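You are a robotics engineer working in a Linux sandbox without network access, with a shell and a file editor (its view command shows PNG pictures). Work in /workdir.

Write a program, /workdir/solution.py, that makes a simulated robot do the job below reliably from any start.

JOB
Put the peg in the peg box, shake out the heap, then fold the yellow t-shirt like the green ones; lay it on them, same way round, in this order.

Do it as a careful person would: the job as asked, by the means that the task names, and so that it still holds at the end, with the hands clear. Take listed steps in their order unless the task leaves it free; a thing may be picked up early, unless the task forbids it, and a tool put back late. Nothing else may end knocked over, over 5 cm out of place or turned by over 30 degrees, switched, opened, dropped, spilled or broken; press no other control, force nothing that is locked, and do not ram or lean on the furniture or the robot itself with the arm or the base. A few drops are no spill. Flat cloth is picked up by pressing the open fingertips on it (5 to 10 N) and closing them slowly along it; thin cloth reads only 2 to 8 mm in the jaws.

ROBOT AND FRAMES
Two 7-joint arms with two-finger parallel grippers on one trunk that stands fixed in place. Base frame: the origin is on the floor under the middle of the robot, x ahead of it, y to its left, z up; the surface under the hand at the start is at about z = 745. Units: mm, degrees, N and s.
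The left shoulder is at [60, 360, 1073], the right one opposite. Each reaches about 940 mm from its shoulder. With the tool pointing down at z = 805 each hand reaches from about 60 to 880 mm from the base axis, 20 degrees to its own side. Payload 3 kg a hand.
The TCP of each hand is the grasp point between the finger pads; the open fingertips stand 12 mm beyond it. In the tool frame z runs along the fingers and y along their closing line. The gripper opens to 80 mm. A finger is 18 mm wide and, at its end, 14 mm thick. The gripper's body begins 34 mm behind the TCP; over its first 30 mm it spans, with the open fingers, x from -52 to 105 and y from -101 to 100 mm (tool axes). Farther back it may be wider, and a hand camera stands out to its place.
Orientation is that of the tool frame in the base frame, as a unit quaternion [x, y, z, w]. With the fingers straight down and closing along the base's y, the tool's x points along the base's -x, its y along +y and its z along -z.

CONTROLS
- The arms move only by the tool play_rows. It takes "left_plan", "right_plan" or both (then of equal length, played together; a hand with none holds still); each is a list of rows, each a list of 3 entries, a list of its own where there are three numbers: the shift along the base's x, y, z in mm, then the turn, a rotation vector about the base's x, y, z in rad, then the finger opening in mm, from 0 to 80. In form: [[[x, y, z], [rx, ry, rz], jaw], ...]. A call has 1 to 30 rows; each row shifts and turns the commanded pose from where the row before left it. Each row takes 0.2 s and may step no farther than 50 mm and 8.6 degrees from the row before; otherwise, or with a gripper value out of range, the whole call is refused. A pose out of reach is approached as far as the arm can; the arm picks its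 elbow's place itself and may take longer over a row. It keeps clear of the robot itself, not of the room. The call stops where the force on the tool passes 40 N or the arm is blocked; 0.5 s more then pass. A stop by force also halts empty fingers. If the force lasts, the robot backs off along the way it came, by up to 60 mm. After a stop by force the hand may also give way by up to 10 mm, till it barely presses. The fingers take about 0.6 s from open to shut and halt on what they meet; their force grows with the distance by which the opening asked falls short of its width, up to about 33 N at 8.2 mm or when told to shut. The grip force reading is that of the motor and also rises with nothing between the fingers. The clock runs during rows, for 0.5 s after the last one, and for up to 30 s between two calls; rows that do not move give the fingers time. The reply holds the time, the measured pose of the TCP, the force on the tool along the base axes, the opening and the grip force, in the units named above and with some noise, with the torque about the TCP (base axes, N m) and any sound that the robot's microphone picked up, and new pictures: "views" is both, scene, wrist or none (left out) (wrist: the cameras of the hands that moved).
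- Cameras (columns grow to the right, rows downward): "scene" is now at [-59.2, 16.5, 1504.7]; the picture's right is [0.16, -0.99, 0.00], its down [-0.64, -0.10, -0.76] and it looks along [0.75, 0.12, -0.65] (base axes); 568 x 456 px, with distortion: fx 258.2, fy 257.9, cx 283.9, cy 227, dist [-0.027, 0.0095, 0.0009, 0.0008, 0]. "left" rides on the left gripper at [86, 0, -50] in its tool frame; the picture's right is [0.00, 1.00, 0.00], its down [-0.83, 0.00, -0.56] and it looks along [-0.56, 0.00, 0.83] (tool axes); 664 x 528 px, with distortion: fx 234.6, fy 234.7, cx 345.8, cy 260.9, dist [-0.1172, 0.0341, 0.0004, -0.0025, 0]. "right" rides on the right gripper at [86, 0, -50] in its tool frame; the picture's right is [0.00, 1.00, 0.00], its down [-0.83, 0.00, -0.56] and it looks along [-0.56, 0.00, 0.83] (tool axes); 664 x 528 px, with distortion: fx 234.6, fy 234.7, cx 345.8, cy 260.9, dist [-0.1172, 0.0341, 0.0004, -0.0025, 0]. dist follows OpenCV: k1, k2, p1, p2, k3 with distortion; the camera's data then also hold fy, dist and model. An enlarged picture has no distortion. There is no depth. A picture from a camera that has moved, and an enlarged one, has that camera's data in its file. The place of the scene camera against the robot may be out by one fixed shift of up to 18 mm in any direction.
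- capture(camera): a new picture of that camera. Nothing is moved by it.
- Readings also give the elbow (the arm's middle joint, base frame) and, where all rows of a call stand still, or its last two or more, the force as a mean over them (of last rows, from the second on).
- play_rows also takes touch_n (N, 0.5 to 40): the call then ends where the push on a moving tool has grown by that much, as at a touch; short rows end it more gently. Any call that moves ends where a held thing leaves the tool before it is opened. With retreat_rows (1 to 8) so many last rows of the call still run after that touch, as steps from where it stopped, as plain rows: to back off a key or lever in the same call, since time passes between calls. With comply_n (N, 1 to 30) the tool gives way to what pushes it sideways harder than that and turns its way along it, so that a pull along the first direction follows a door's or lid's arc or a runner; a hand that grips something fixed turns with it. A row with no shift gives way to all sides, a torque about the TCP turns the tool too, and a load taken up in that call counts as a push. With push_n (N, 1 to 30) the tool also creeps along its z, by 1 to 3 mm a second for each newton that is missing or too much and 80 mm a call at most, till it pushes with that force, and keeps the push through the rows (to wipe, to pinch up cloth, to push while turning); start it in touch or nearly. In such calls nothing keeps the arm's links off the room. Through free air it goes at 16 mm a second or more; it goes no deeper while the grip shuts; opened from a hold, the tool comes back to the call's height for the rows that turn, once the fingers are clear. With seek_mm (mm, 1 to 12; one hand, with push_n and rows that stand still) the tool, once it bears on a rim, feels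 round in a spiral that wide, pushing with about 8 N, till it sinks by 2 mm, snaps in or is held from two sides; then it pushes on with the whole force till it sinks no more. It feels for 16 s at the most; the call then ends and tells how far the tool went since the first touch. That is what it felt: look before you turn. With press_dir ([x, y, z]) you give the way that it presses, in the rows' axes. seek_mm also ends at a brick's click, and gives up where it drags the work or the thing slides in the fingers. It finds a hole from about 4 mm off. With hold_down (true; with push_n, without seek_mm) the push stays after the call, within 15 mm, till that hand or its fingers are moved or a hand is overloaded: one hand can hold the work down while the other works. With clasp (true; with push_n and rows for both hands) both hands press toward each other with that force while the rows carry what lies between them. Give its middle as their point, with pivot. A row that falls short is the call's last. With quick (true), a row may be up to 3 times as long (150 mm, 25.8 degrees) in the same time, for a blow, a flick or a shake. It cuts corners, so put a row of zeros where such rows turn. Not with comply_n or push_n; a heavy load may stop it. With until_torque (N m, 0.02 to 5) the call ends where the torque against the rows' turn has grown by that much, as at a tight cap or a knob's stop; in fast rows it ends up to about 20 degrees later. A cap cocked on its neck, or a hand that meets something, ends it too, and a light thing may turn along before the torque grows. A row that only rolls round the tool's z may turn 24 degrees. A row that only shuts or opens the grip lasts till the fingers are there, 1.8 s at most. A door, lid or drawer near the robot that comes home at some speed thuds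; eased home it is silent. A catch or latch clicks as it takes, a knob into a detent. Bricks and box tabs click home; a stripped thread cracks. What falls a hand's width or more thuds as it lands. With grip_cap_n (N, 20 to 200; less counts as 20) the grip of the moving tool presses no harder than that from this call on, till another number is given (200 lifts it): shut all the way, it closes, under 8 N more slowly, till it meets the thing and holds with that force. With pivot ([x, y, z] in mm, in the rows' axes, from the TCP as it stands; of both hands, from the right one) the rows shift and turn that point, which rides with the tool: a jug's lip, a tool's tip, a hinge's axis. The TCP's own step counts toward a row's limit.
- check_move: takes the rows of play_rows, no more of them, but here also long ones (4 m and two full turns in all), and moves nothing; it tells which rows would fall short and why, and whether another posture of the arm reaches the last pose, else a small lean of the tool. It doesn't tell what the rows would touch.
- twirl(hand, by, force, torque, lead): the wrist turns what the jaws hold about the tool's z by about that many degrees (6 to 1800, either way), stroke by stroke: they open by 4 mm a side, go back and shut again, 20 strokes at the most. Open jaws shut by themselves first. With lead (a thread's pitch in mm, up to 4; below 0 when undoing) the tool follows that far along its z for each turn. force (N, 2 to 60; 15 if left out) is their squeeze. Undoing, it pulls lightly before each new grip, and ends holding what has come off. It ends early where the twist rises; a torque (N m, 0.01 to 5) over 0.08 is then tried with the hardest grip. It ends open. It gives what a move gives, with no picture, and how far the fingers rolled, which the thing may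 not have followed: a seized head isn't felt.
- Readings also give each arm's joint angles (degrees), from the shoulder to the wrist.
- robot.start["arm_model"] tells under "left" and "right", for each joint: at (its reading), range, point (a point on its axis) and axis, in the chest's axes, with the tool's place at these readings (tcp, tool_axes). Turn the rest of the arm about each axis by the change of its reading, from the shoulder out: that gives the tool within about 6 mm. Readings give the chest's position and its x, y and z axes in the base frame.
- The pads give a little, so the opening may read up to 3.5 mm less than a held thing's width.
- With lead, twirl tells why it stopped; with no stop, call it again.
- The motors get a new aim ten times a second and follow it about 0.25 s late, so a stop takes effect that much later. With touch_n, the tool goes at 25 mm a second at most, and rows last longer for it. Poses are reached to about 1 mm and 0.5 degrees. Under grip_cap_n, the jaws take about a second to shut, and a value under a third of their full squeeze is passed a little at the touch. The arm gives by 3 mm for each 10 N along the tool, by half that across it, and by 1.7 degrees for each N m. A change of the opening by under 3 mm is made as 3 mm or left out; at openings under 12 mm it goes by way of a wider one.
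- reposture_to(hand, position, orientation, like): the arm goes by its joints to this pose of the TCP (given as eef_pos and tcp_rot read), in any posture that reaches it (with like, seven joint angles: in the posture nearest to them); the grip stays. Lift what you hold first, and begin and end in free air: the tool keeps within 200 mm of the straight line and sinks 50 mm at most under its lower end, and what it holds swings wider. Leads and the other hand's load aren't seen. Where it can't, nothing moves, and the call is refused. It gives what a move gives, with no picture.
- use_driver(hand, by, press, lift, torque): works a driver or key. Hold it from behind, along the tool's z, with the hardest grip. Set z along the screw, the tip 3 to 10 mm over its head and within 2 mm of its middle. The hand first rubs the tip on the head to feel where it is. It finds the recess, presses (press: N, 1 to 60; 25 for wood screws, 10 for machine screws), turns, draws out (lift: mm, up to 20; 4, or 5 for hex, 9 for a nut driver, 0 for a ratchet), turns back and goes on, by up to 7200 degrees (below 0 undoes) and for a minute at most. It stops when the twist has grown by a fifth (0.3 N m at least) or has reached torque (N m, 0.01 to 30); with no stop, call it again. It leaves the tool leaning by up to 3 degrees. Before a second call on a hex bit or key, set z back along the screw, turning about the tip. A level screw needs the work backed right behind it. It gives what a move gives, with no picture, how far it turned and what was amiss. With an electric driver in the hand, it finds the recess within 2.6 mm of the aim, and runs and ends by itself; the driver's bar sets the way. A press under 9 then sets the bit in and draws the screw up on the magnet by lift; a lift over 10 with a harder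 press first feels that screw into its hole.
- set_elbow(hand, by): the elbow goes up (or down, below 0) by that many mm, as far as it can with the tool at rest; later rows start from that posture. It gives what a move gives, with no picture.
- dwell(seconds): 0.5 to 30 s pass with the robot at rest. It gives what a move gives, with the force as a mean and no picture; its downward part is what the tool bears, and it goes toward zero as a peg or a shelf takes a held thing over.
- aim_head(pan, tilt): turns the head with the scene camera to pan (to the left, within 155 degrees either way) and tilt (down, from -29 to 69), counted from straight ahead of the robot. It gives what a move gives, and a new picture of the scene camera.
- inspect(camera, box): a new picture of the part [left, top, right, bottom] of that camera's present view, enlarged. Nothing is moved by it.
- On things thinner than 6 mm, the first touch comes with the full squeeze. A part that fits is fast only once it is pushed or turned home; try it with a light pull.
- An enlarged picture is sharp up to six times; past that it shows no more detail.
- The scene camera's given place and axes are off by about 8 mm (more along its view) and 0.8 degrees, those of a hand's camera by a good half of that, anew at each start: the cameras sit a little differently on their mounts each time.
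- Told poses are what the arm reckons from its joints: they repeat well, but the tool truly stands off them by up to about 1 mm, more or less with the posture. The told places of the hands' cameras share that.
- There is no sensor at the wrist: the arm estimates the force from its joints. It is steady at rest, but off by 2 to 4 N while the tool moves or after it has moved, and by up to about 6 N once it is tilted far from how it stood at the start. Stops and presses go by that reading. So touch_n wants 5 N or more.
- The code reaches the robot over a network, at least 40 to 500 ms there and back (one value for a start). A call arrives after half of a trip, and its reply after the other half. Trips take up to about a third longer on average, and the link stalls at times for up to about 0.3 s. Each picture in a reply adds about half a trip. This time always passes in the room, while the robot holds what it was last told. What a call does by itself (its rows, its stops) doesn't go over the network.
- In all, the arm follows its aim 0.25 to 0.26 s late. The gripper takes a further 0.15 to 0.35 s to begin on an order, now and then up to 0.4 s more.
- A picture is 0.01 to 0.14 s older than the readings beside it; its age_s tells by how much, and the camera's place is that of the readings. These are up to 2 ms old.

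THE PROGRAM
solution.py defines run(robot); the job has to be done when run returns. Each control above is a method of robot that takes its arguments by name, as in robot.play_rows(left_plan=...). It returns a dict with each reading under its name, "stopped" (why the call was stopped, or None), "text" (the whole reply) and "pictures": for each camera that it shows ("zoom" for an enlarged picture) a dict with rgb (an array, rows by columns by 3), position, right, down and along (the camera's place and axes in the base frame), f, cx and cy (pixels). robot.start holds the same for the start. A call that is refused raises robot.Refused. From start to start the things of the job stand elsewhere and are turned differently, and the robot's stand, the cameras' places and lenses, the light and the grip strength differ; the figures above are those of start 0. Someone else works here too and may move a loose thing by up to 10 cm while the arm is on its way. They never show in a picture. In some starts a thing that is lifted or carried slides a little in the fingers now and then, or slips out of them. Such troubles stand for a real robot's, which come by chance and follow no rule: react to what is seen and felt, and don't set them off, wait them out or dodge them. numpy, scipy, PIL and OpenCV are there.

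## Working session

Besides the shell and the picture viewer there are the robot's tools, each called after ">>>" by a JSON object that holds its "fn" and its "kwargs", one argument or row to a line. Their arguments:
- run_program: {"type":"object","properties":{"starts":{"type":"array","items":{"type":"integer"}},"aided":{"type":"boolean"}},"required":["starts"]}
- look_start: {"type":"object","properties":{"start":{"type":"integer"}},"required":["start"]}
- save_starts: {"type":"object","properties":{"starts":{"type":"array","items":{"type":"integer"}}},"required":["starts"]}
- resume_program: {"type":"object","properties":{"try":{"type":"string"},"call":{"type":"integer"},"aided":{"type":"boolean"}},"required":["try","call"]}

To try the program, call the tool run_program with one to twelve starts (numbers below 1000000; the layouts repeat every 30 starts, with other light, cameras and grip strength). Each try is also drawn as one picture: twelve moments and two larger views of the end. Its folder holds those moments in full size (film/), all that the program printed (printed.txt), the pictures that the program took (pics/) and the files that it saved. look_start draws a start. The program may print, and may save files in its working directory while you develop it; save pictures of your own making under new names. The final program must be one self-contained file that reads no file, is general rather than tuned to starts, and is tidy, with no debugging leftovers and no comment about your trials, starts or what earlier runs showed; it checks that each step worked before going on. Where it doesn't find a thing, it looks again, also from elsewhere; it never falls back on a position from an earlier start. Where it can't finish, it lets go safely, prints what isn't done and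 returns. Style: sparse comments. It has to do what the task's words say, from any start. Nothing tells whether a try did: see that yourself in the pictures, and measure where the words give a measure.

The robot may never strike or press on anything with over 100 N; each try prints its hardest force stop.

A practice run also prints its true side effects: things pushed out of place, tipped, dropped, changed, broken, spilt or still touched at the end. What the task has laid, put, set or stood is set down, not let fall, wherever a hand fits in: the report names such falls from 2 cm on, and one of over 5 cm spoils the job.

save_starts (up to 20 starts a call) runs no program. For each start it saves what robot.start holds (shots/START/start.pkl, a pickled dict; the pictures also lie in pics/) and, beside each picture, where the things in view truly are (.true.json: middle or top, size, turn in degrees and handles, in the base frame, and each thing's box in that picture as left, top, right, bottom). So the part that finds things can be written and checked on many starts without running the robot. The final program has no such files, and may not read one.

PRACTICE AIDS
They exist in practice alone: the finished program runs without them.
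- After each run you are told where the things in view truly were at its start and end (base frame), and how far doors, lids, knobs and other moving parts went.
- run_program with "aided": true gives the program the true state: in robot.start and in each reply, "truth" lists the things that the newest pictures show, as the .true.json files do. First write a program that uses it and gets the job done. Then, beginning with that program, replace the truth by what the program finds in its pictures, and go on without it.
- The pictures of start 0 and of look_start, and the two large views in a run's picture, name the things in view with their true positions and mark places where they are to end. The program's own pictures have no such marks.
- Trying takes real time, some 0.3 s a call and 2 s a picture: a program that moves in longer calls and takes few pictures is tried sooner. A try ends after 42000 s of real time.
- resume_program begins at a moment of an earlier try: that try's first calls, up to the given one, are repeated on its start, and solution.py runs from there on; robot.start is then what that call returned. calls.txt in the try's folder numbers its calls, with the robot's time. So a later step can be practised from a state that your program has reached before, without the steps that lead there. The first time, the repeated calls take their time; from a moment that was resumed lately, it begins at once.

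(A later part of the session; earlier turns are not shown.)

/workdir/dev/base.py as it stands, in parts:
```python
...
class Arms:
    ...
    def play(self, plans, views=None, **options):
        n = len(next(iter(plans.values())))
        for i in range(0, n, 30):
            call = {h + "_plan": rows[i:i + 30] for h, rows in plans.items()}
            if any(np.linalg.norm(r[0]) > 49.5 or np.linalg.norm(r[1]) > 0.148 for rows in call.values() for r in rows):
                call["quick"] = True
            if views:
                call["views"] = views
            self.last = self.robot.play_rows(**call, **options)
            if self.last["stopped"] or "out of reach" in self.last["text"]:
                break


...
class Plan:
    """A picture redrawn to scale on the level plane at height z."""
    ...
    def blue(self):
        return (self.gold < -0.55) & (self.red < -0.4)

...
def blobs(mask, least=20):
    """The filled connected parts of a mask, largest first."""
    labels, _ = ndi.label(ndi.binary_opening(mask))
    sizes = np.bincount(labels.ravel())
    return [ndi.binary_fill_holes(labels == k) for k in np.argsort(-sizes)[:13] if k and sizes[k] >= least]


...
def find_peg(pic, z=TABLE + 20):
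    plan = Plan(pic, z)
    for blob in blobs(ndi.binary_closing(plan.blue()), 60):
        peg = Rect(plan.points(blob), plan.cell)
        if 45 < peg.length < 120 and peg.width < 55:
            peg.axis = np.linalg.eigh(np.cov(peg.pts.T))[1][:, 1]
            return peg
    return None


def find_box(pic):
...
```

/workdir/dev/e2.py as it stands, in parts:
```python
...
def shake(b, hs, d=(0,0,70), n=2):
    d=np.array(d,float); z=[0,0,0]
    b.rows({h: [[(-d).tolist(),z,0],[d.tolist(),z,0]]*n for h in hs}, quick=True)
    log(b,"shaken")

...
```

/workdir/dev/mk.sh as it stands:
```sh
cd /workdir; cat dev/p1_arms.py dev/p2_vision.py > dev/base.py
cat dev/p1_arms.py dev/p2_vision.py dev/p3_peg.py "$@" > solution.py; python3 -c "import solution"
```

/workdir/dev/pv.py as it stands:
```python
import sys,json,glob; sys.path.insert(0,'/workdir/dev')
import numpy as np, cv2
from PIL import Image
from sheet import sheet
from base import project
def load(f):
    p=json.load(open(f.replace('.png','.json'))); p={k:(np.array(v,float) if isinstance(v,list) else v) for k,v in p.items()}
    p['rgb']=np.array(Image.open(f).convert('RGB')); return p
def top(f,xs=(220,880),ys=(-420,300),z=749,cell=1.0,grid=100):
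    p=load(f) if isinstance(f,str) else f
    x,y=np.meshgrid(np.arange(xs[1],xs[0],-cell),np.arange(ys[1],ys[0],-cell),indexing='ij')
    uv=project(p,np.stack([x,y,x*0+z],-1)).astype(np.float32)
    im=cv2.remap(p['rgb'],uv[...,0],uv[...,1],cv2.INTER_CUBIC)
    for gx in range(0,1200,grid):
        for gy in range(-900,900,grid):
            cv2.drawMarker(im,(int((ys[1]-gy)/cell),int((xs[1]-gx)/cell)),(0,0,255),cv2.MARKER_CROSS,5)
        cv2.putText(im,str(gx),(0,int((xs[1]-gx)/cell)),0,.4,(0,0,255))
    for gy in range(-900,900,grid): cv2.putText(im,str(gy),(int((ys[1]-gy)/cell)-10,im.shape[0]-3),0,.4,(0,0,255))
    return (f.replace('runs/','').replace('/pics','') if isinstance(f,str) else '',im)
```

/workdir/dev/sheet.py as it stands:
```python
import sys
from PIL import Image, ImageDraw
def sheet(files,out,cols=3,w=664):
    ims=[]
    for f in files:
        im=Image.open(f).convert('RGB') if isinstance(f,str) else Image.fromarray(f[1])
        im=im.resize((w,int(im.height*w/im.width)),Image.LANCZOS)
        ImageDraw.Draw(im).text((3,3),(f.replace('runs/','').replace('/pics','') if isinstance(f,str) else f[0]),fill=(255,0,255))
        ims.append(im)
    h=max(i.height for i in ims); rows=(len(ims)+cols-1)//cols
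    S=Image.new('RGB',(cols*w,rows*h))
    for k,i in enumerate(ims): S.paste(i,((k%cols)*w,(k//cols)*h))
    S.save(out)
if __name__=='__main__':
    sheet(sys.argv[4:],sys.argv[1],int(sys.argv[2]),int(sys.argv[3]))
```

View /workdir/out/a.png

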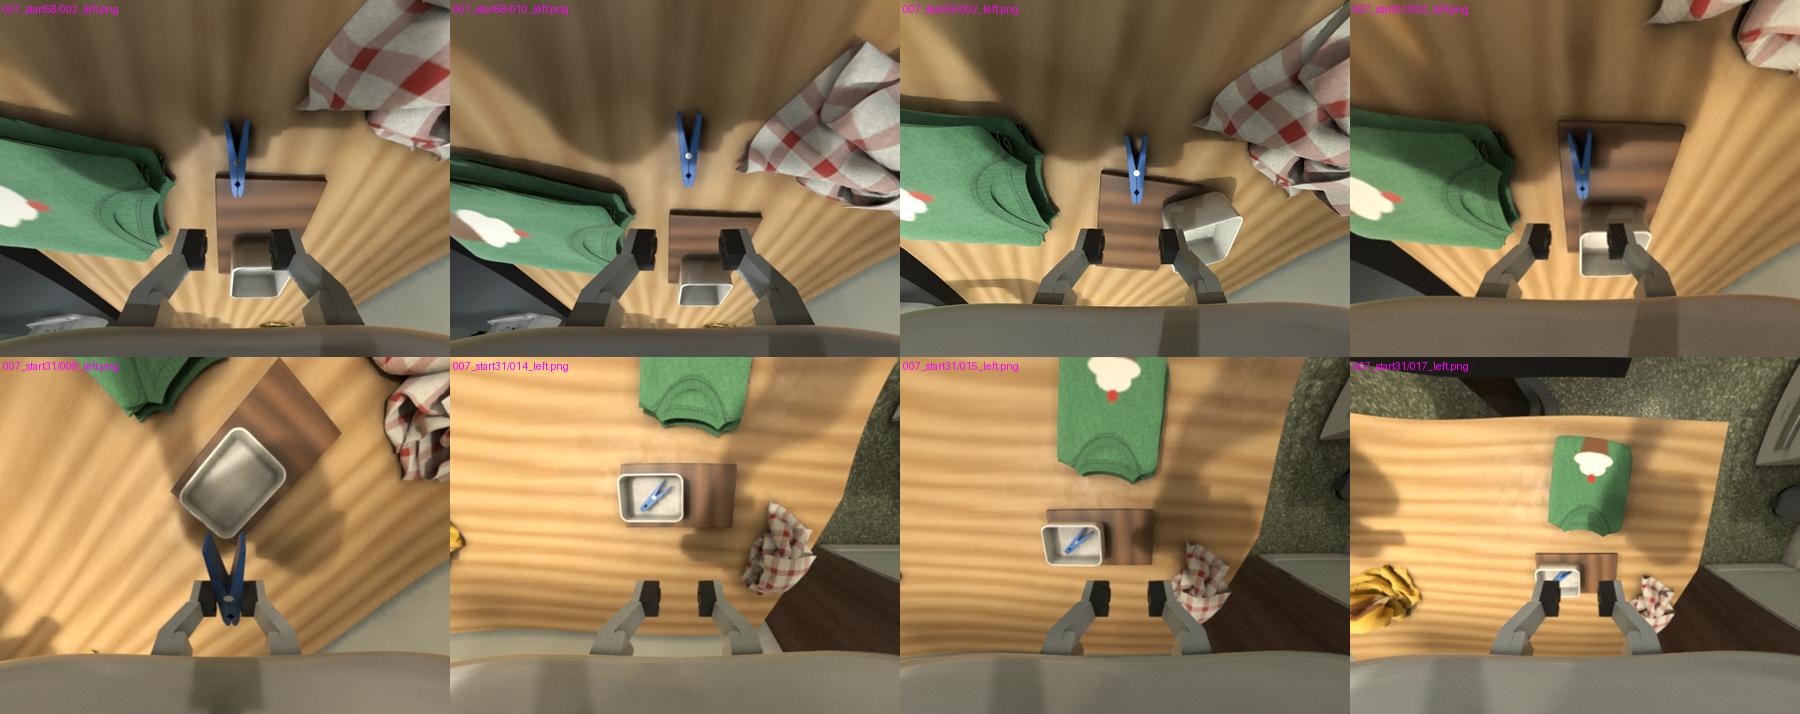

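```bash
cd /workdir; for s in 1 8 12; do echo == $s; sed 's/ q=\[[^]]*\]//g; s/ F=\[[^]]*\]//g; s/play_rows//; s/quick=True//' runs/006_start$s/printed.txt | cut -c1-170 | awk '/inspect/{n++} n>=3' | head -24; done; python3 - <<'EOF'
import sys; sys.path.insert(0,'/workdir/dev')
from pv import *
import glob
fs=[]
for s in (1,14,8):
    L=sorted(glob.glob(f'runs/006_start{s}/pics/*.png')); L=[f for f in L if int(f.split('/')[-1][:3])>=19 and 'scene' not in f]; fs+=L[:5]
sheet(fs,'out/a.png',5,380)
EOF
```

```text
== 1
#13 +1963 t=None inspect camera=scene box=[150, 60, 510, 400]
      T [[640, 77, 747], [620, -237, 756], [339, -304, 762], [338, 194, 762], [358, -54, 747]] {'top_z': 781.0, 'lies_open': 0.75}
#14 +2023 t=39.3   views=both rows=10 | l [338.6, 183.4, 833.9] o=39.8 | r [338.6, -292.7, 801.9] o=40.6 TEXT ['right hand out of reach, approached as far as the arm can:
      T [[646, 77, 747], [610, -238, 756], [321, -277, 759], [328, 195, 756], [361, -39, 747]] {'top_z': 775.0, 'lies_open': 0.78}
W 317.05046916855366 span 472.0519039258289 neck 269.98540713243034
#15 +2031 t=41.8   rows=8 | l [359.5, 168.8, 768.7] o=39.8
      T [[646, 77, 747], [610, -238, 756], [321, -277, 759], [328, 195, 756], [361, -39, 747]] {'top_z': 775.0, 'lies_open': 0.78}
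#16 +2169 t=48.0  views=wrist push_n=7 rows=4 | l [360.7, 168.0, 759.5] o=3.4
      T [[649, 80, 747], [605, -232, 756], [316, -272, 758], [345, 200, 757], [362, -32, 747]] {'top_z': 774.0, 'lies_open': 0.78}
#17 +2345 t=53.8   rows=20 | l [332.5, 251.8, 897.9] o=40.3
      T [[606, 65, 747], [605, -233, 756], [311, -269, 759], [302, -58, 791], [362, -33, 747]] {'top_z': 791.0, 'lies_open': 0.6}
#18 +2349 t=None inspect camera=scene box=[150, 60, 510, 400]
      T [[606, 65, 747], [605, -233, 756], [311, -269, 759], [302, -58, 791], [362, -33, 747]] {'top_z': 791.0, 'lies_open': 0.6}
#19 +2353 t=54.9   rows=9 | r [339.0, -292.3, 801.8] o=40.6 TEXT ['right hand out of reach, approached as far as the arm can: row 1 (row 1: joint 4 at its end (1 is at th
      T [[606, 65, 747], [605, -233, 756], [311, -269, 759], [302, -58, 791], [362, -33, 747]] {'top_z': 791.0, 'lies_open': 0.6}
#20 +2362 t=56.9  views=wrist push_n=7 rows=4 | r [339.2, -293.0, 788.2] o=0.0
      T [[606, 65, 747], [605, -233, 756], [311, -269, 759], [302, -58, 791], [362, -33, 747]] {'top_z': 791.0, 'lies_open': 0.6}
#21 +2369 t=58.2   rows=20 | r [339.6, -288.0, 802.7] o=0.0 TEXT ['right hand out of reach, approached as far as the arm can: row 1 (row 1: joint 4 at its end (1 is at th
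      T [[606, 65, 747], [605, -233, 756], [311, -269, 759], [302, -58, 791], [362, -33, 747]] {'top_z': 791.0, 'lies_open': 0.6}
#22 +2371 t=None inspect camera=scene box=[150, 60, 510, 400]
      T [[606, 65, 747], [605, -233, 756], [311, -269, 759], [302, -58, 791], [362, -33, 747]] {'top_z': 791.0, 'lies_open': 0.6}
#23 +2398 t=60.6   rows=8 | l [579.8, 61.6, 768.6] o=40.3
      T [[606, 66, 747], [605, -233, 756], [311, -269, 759], [302, -58, 791], [362, -33, 747]] {'top_z': 791.0, 'lies_open': 0.6}
#24 +2541 t=63.0  views=wrist push_n=7 rows=4 | l [580.7, 61.4, 759.4] o=0.0
== 8
#13 +1871 t=None inspect camera=scene box=[150, 60, 510, 400]
      T [[396, 73, 752], [422, -240, 752], [698, -300, 758], [698, 192, 758], [627, -56, 751]] {'top_z': 774.0, 'lies_open': 0.72}
#14 +1953 t=39.6   views=both rows=10 | l [519.1, 380.1, 1048.9] o=40.2 | r [620.8, -69.0, 1151.4] o=79.9
      T [[402, 74, 752], [419, -242, 750], [699, -303, 761], [704, 172, 758], [627, -64, 751]] {'top_z': 772.0, 'lies_open': 0.75}
W 316.45694809878955 span 475.02631506054485 neck 217.26178051409636
#15 +1963 t=42.3   rows=5 | l [670.6, 147.7, 900.4] o=40.2 | r [427.6, -178.9, 900.1] o=79.9
      T [[402, 74, 752], [419, -242, 750], [699, -303, 761], [704, 172, 758], [627, -64, 751]] {'top_z': 772.0, 'lies_open': 0.75}
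#16 +1975 t=44.8   rows=7 | l [671.2, 147.8, 769.2] o=40.2 | r [427.5, 70.6, 769.2] o=40.0
      T [[402, 74, 752], [419, -242, 750], [699, -303, 761], [704, 172, 758], [627, -64, 751]] {'top_z': 772.0, 'lies_open': 0.75}
#17 +2036 t=47.0  views=wrist push_n=7 rows=4 | l [671.3, 147.9, 759.4] o=1.9 | r [428.8, 69.7, 759.8] o=3.0
      T [[405, 70, 750], [416, -226, 751], [696, -287, 759], [690, 176, 761], [627, -49, 751]] {'top_z': 772.0, 'lies_open': 0.72}
#18 +2145 t=51.3  views=both rows=12 | l [683.8, -101.9, 766.3] o=1.9 | r [433.3, -52.6, 766.2] o=3.0
      T [[410, -52, 757], [416, -226, 751], [697, -287, 759], [695, -88, 771], [625, -53, 751]] {'top_z': 798.0, 'lies_open': 0.52}
#19 +2207 t=54.2   rows=7 | l [683.5, 147.4, 935.7] o=39.7 | r [433.3, -302.2, 936.4] o=40.0
      T [[414, -70, 762], [416, -226, 751], [697, -287, 759], [691, -85, 775], [625, -52, 751]] {'top_z': 799.0, 'lies_open': 0.53}
#20 +2213 t=None inspect camera=scene box=[150, 60, 510, 400]
      T [[414, -70, 762], [416, -226, 751], [697, -287, 759], [691, -85, 775], [625, -52, 751]] {'top_z': 799.0, 'lies_open': 0.53}
#21 +2222 t=56.6   rows=4 | l [444.2, 16.0, 900.5] o=39.7 | r [662.9, -284.0, 900.5] o=40.0
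      T [[414, -70, 762], [416, -226, 751], [697, -287, 759], [691, -85, 775], [625, -52, 751]] {'top_z': 799.0, 'lies_open': 0.53}
#22 +2233 t=59.5   rows=7 | l [443.8, -191.6, 839.5] o=39.7 | r [663.2, -281.3, 826.8] o=40.0 TEXT ['left hand out of reach, approached as far as the arm can: row 5 (row 
      T [[414, -70, 762], [416, -226, 751], [697, -287, 759], [691, -85, 775], [625, -52, 751]] {'top_z': 799.0, 'lies_open': 0.53}
#23 +2241 t=61.3  views=wrist push_n=7 rows=4 | l [443.4, -192.1, 824.4] o=0.0 | r [663.4, -281.1, 814.6] o=0.0
      T [[414, -70, 762], [416, -226, 751], [697, -287, 759], [691, -85, 775], [625, -52, 751]] {'top_z': 799.0, 'lies_open': 0.53}
#24 +2255 t=64.5  views=both rows=12 | l [441.8, -157.2, 838.6] o=0.0 | r [650.9, -54.9, 854.4] o=0.0 TEXT ['right hand out of reach, approached as far as the arm can: ro
== 12
#13 +1658 t=None inspect camera=scene box=[150, 60, 510, 400]
      T [[636, 78, 747], [619, -238, 755], [339, -307, 758], [338, 198, 761], [355, -58, 746]] {'top_z': 781.0, 'lies_open': 0.75}
#14 +1756 t=36.1   views=both rows=10 | l [338.6, 184.4, 834.8] o=39.8 | r [339.1, -294.7, 801.3] o=39.6 TEXT ['right hand out of reach, approached as far as the arm can:
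      T [[646, 77, 747], [605, -240, 755], [318, -267, 755], [329, 199, 753], [368, -37, 748]] {'top_z': 771.0, 'lies_open': 0.77}
W 319.64042297556796 span 466.12981024603005 neck 261.0808708834012
#15 +1762 t=37.4   rows=8 | l [339.0, 184.4, 834.7] o=39.8 | r [339.2, -294.8, 801.9] o=39.6 TEXT ['right hand out of reach, approached as far as the arm can: row 1 (row 
      T [[646, 77, 747], [605, -240, 755], [318, -267, 755], [329, 199, 753], [368, -37, 748]] {'top_z': 771.0, 'lies_open': 0.77}
#16 +1773 t=39.4  views=wrist push_n=7 rows=4 | l [339.0, 184.5, 820.8] o=0.0 | r [339.0, -294.4, 793.4] o=0.0
      T [[646, 77, 747], [605, -240, 755], [318, -267, 755], [329, 199, 753], [368, -37, 748]] {'top_z': 771.0, 'lies_open': 0.77}
#17 +1782 t=41.2   rows=9 | l [339.6, 184.2, 859.7] o=0.0 | r [339.3, -295.5, 800.5] o=0.0 TEXT ["right hand out of reach, approached as far as the arm can: row 1 (row 1:
      T [[646, 77, 747], [605, -240, 755], [318, -267, 755], [329, 199, 753], [368, -37, 748]] {'top_z': 771.0, 'lies_open': 0.77}
#18 +1804 t=45.8   rows=11 | l [701.4, 188.2, 1199.7] o=0.0 | r [701.8, -298.1, 1201.0] o=0.0
      T [[646, 77, 747], [605, -240, 755], [318, -267, 755], [329, 199, 753], [368, -37, 748]] {'top_z': 771.0, 'lies_open': 0.77}
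#19 +1807 t=None inspect camera=scene box=[150, 60, 510, 400]
      T [[646, 77, 747], [605, -240, 755], [318, -267, 755], [329, 199, 753], [368, -37, 748]] {'top_z': 771.0, 'lies_open': 0.77}
#20 +1846 t=51.1   rows=12 | l [307.5, 186.1, 764.5] o=0.0 | r [307.7, -295.0, 762.8] o=0.0
      T [[646, 77, 747], [605, -240, 755], [318, -267, 755], [329, 199, 753], [368, -37, 748]] {'top_z': 771.0, 'lies_open': 0.77}
#21 +1857 t=None inspect camera=scene box=[150, 60, 510, 400]
      T [[646, 77, 747], [605, -240, 755], [318, -267, 755], [329, 199, 753], [368, -37, 748]] {'top_z': 771.0, 'lies_open': 0.77}
#22 +1931 t=56.5   views=both rows=10 | l [520.2, 380.4, 1049.6] o=40.0 | r [550.7, -67.7, 1152.5] o=80.1
      T [[646, 77, 747], [605, -240, 755], [318, -267, 755], [333, 201, 751], [368, -37, 748]] {'top_z': 771.0, 'lies_open': 0.77}
```

View /workdir/out/a.png

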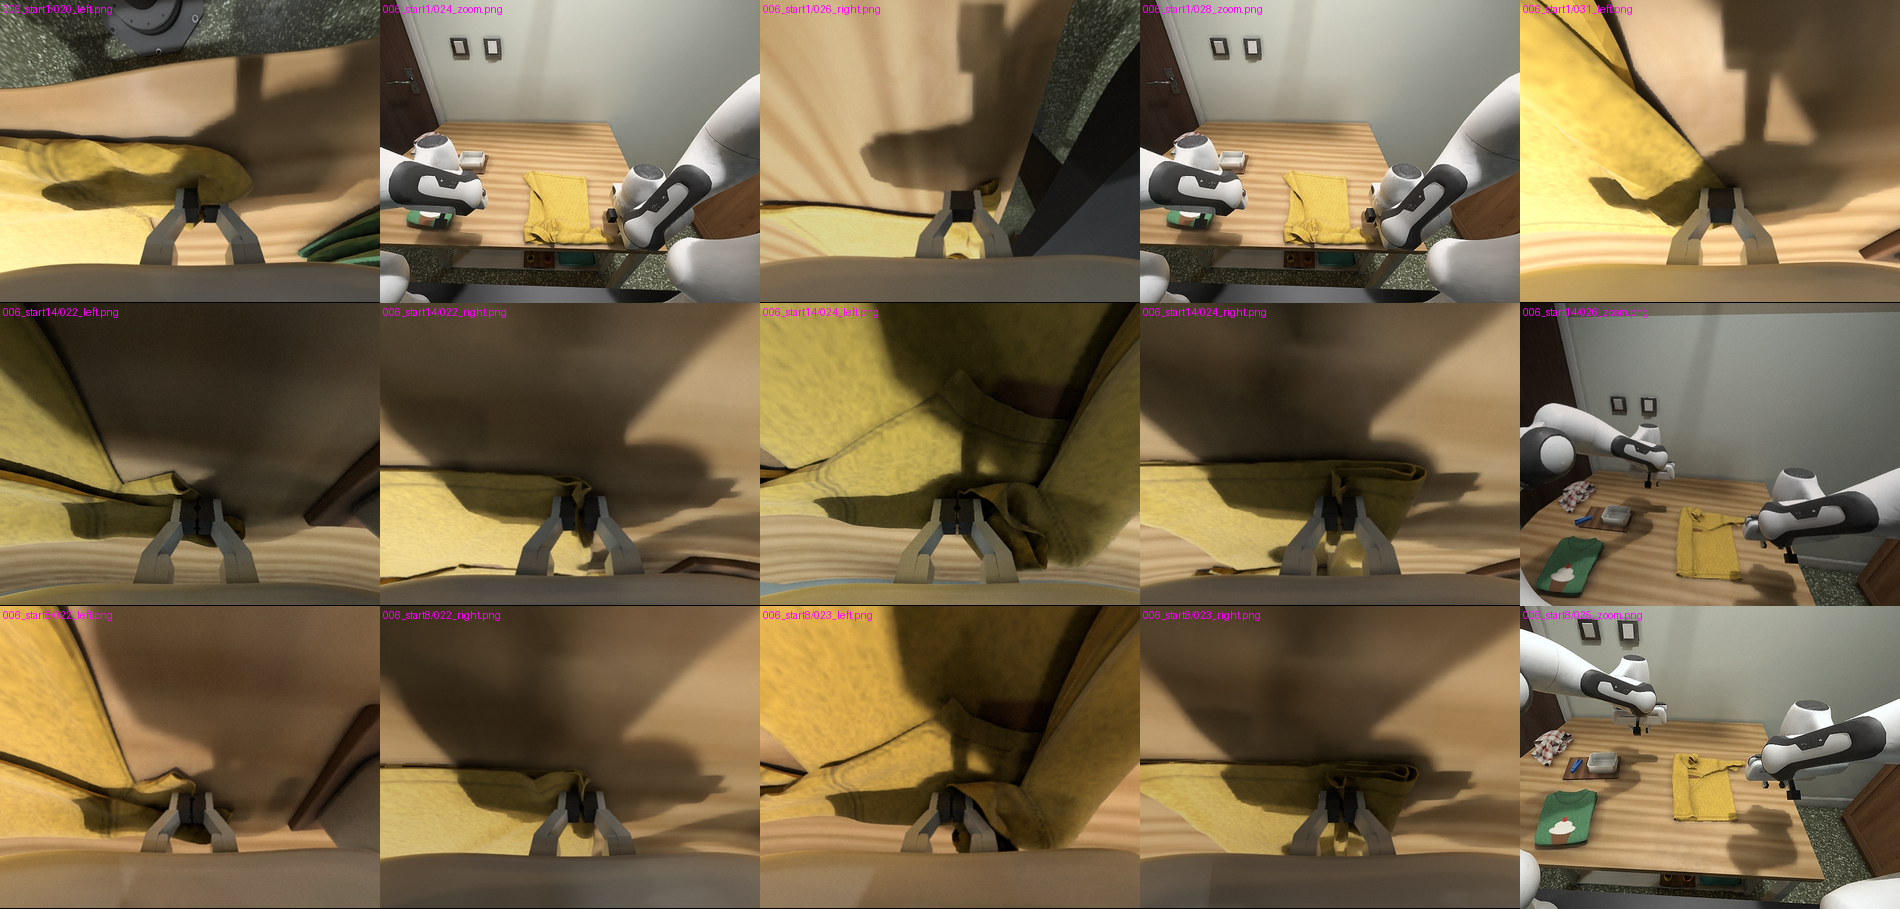

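```bash
cd /workdir; for s in 39 30; do grep -E "^#(1[3-9]|2[0-9]|[345][0-9]) " runs/007_start$s/log.txt | awk 'NR%4==2' | sed 's/ F=\[[^]]*\]//g; s/.*rows=//; s/ o=[0-9.]*//g' | tr -s ' ' | cut -c1-170; done; grep -h "short by" runs/007_start3[059]/log.txt | sed 's/.*TEXT//' | cut -c1-200 | head -8
python3 - <<'EOF'
import sys; sys.path.insert(0,'dev')
s=open('dev/p2_vision.py').read()
s=s.replace("return (self.gold < -0.55) & (self.red < -0.4)","return (self.gold < -0.46) & (self.red < -0.33)")
s=s.replace("""    plan = Plan(pic, z)
    for blob in blobs(ndi.binary_closing(plan.blue()), 60):""","""    plan = Plan(pic, z)
    for blob in blobs(ndi.binary_closing(ndi.binary_opening(plan.blue(), np.ones((2, 2))), np.ones((3, 3)), 3), 100):""")
open('dev/p2_vision.py','w').write(s)
open('dev/base.py','w').write(open('dev/p1_arms.py').read()+s)
from base import *
from pv import *
np.set_printoptions(precision=0,suppress=True)
for d in sorted(glob.glob('runs/007*')):
    out=[]
    for f in sorted(glob.glob(d+'/pics/*left.png'))[:6]:
        p=load(f); g=find_peg(p); b=find_box(p)
        out.append((f"{g.centre} {g.length:.0f}x{g.width:.0f}" if g else 'NOPEG')+('' if b else ' NOBOX'))
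    print(d[-2:],' | '.join(out))
EOF
```

```text
7 | l [ 450. -49. 1001.] q=[27, 7, 19, 119, -3, 53, -41] | r [ 450. -450. 1000.] q=[11, -22, -25, 151, -12, 49, -93]
2 | l [ 420. -111. 820.] q=[35, 31, 16, 117, -15, 33, -27] | r [ 420. -389. 820.] q=[-33, 4, 26, 162, -8, 13, -88]
2 | l [ 419. -113. 820.] q=[28, 30, 22, 123, -9, 18, -34] | r [ 418. -387. 821.] q=[-52, 6, 46, 161, 24, 17, -119]
2 | l [ 420. -109. 819.] q=[14, 34, 34, 129, -5, 4, -43] | r [ 420. -390. 821.] q=[-65, 9, 53, 157, 36, 26, -136]
2 | l [ 419. -111. 820.] q=[78, 33, -23, 133, 2, -12, -30] | r [ 419. -390. 820.] q=[-86, 28, 61, 170, -9, -16, -111]
2 | l [ 420. -112. 821.] q=[12, 39, 35, 114, 13, 39, -58] | r [ 419. -389. 820.] q=[-67, 23, 54, 143, -8, 51, -94]
1 | l [ 601. -109. 969.] q=[-2, 58, 67, 79, -53, 77, -24] | r [ 601. -390. 970.] q=[-59, 11, 57, 126, -12, 48, -84] TEXT ['stops so far: 1']
2 | l [ 598. -114. 970.] q=[-10, 59, 71, 87, -52, 65, -23] | r [ 597. -383. 970.] q=[-66, 13, 62, 126, -1, 48, -94] TEXT ['stops so far: 1']
2 | l [ 296. 283. 1040.] q=[-115, 88, 128, 167, -42, 86, -36] | r [ 288. 10. 1039.] q=[-12, -52, 62, 146, 61, 68, -75] TEXT ['stops so far: 1']
2 | l [501. 277. 880.] q=[-85, 72, 85, 142, -72, 61, -40] | r [493. 3. 881.] q=[-75, -43, 110, 124, 72, 53, -98] TEXT ['stops so far: 1']
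2 | l [500. 276. 881.] q=[-72, 73, 84, 125, -50, 82, -47] | r [492. 5. 880.] q=[-94, -45, 118, 109, 64, 81, -93] TEXT ['stops so far: 1']
7 | l [450. 200. 999.] q=[15, -16, 6, 147, 2, 48, -69] | r [ 450. -200. 1000.] q=[24, -16, -1, 147, 0, 48, -67]
2 | l [420. 136. 821.] q=[19, 10, 11, 151, -7, 18, -52] | r [ 419. -136. 821.] q=[27, 10, 3, 151, -3, 17, -55]
2 | l [419. 134. 820.] q=[-12, 14, 40, 154, 1, 9, -65] | r [ 419. -134. 820.] q=[10, 11, 22, 153, 27, 11, -84]
2 | l [420. 140. 819.] q=[-40, 26, 60, 157, 3, 1, -77] | r [ 421. -140. 821.] q=[-11, 14, 43, 151, 63, 12, -122]
2 | l [420. 139. 820.] q=[-61, 53, 70, 152, -128, 35, 24] | r [ 420. -138. 820.] q=[89, 20, -47, 146, 142, 14, -182]
2 | l [420. 139. 821.] q=[-58, 65, 72, 138, -48, 54, -36] | r [ 419. -138. 821.] q=[60, 20, -35, 138, 49, 54, -105]
1 | l [600. 140. 970.] q=[-47, 47, 81, 114, -52, 67, -34] | r [ 600. -139. 971.] q=[23, 12, -1, 117, 0, 49, -68] TEXT ['stops so far: 1']
2 | l [600. 135. 971.] q=[-53, 53, 83, 117, -51, 59, -36] | r [ 598. -135. 970.] q=[18, 11, 2, 121, 14, 44, -79] TEXT ['stops so far: 1']
2 | l [ 304. 585. 1040.] q=[-150, 82, 116, 148, -48, 93, -76] | r [ 355. 313. 1040.] q=[51, 29, 16, 86, 0, 53, -35] TEXT ['stops so far: 1']
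3 | l [505. 626. 880.] q=[-111, 76, 84, 123, -66, 73, -72] | r [558. 351. 880.] q=[45, 65, 16, 53, -2, 36, -51] TEXT ['stops so far: 1']
2 | l [506. 626. 880.] q=[-95, 72, 80, 105, -53, 96, -73] | r [558. 350. 880.] q=[31, 71, 37, 55, 0, 33, -62] TEXT ['stops so far: 1']
 ['left hand out of reach, approached as far as the arm can: row 2 (row 2: the arm would meet the other arm; short by 15.0 mm and 0.0 degrees)', 'right hand out of reach, approached as far as the arm 
 ['right hand out of reach, approached as far as the arm can: row 1 (row 1: the arm is stretched; short by 6.0 mm and 0.0 degrees)', 'stops so far: 1']
 ['right hand out of reach, approached as far as the arm can: row 3 (row 3: the arm is stretched; short by 9.0 mm and 2.0 degrees)', 'stops so far: 1']
 ['right hand out of reach, approached as far as the arm can: row 1 (row 1: the arm is stretched; short by 16.0 mm and 1.0 degrees)', 'stops so far: 1']
 ['left hand out of reach, approached as far as the arm can: row 3 (row 3: the arm would meet the other arm; short by 8.0 mm and 0.0 degrees)', 'right hand out of reach, approached as far as the arm c
 ['left hand out of reach, approached as far as the arm can: row 2 (row 2: the arm would meet the other arm; short by 9.0 mm and 0.0 degrees)', 'stops so far: 1']
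 ['left hand out of reach, approached as far as the arm can: row 2 (row 2: the arm would meet the other arm; short by 12.0 mm and 0.0 degrees)', 'stops so far: 1']
 ['left hand out of reach, approached as far as the arm can: row 2 (row 2: the arm would meet the other arm; short by 9.0 mm and 0.0 degrees)', 'stops so far: 1']
30 [651. 488.] 70x22 | [654. 488.] 72x25 | [652. 483.] 70x21 | NOPEG | [684. 363.] 60x18 | [686. 365.] 64x20
31 [642. 425.] 72x26 | [645. 426.] 70x20 | [643. 433.] 75x24 NOBOX | NOPEG | [690. 308.] 62x19 | [691. 309.] 67x19
34 [621. 493.] 76x25 | [620. 491.] 75x23 | [626. 488.] 79x24 NOBOX | NOPEG | [689. 402.] 74x22 | [689. 399.] 82x30
35 [689. 217.] 79x27 | [688. 219.] 72x22 | [688. 219.] 76x23 NOBOX | NOPEG | [688. 113.] 65x20 | [688. 111.] 73x21
39 [652. 212.] 70x22 | [653. 210.] 66x20 | [650. 209.] 76x22 NOBOX | NOPEG | [637.  66.] 63x19 | [643.  67.] 77x26
47 [571. 448.] 70x23 | [569. 449.] 64x20 | [577. 456.] 78x22 NOBOX | NOPEG | [654. 278.] 64x19 | [654. 275.] 72x21
51 [612. 450.] 75x25 | [615. 451.] 77x26 | [610. 449.] 75x19 NOBOX | NOPEG | [634. 260.] 79x21 | [640. 260.] 76x23 NOBOX
55 [661. 221.] 74x21 | [662. 220.] 72x23 | [662. 220.] 72x22 | NOPEG | [687. 120.] 60x18 | [686. 120.] 66x19
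56 [701. 451.] 74x32 | [706. 451.] 68x22 | [707. 449.] 80x21 NOBOX | [708. 449.] 64x19 | [707. 449.] 80x21 NOBOX | [918.  64.] 49x31
57 [693. 320.] 76x36 | [694. 324.] 73x24 | [694. 325.] 75x22 | NOPEG | [750. 157.] 70x20 | [753. 156.] 75x22
58 [588. 353.] 69x21 | [589. 353.] 68x20 | [594. 356.] 78x22 NOBOX | [584. 415.] 64x18 | [592. 426.] 69x22 | [584. 415.] 64x18
59 [604. 384.] 71x24 | [609. 384.] 64x20 | [605. 384.] 74x20 NOBOX | [609. 386.] 65x20 | [605. 384.] 76x20 NOBOX | [608. 386.] 65x20
```

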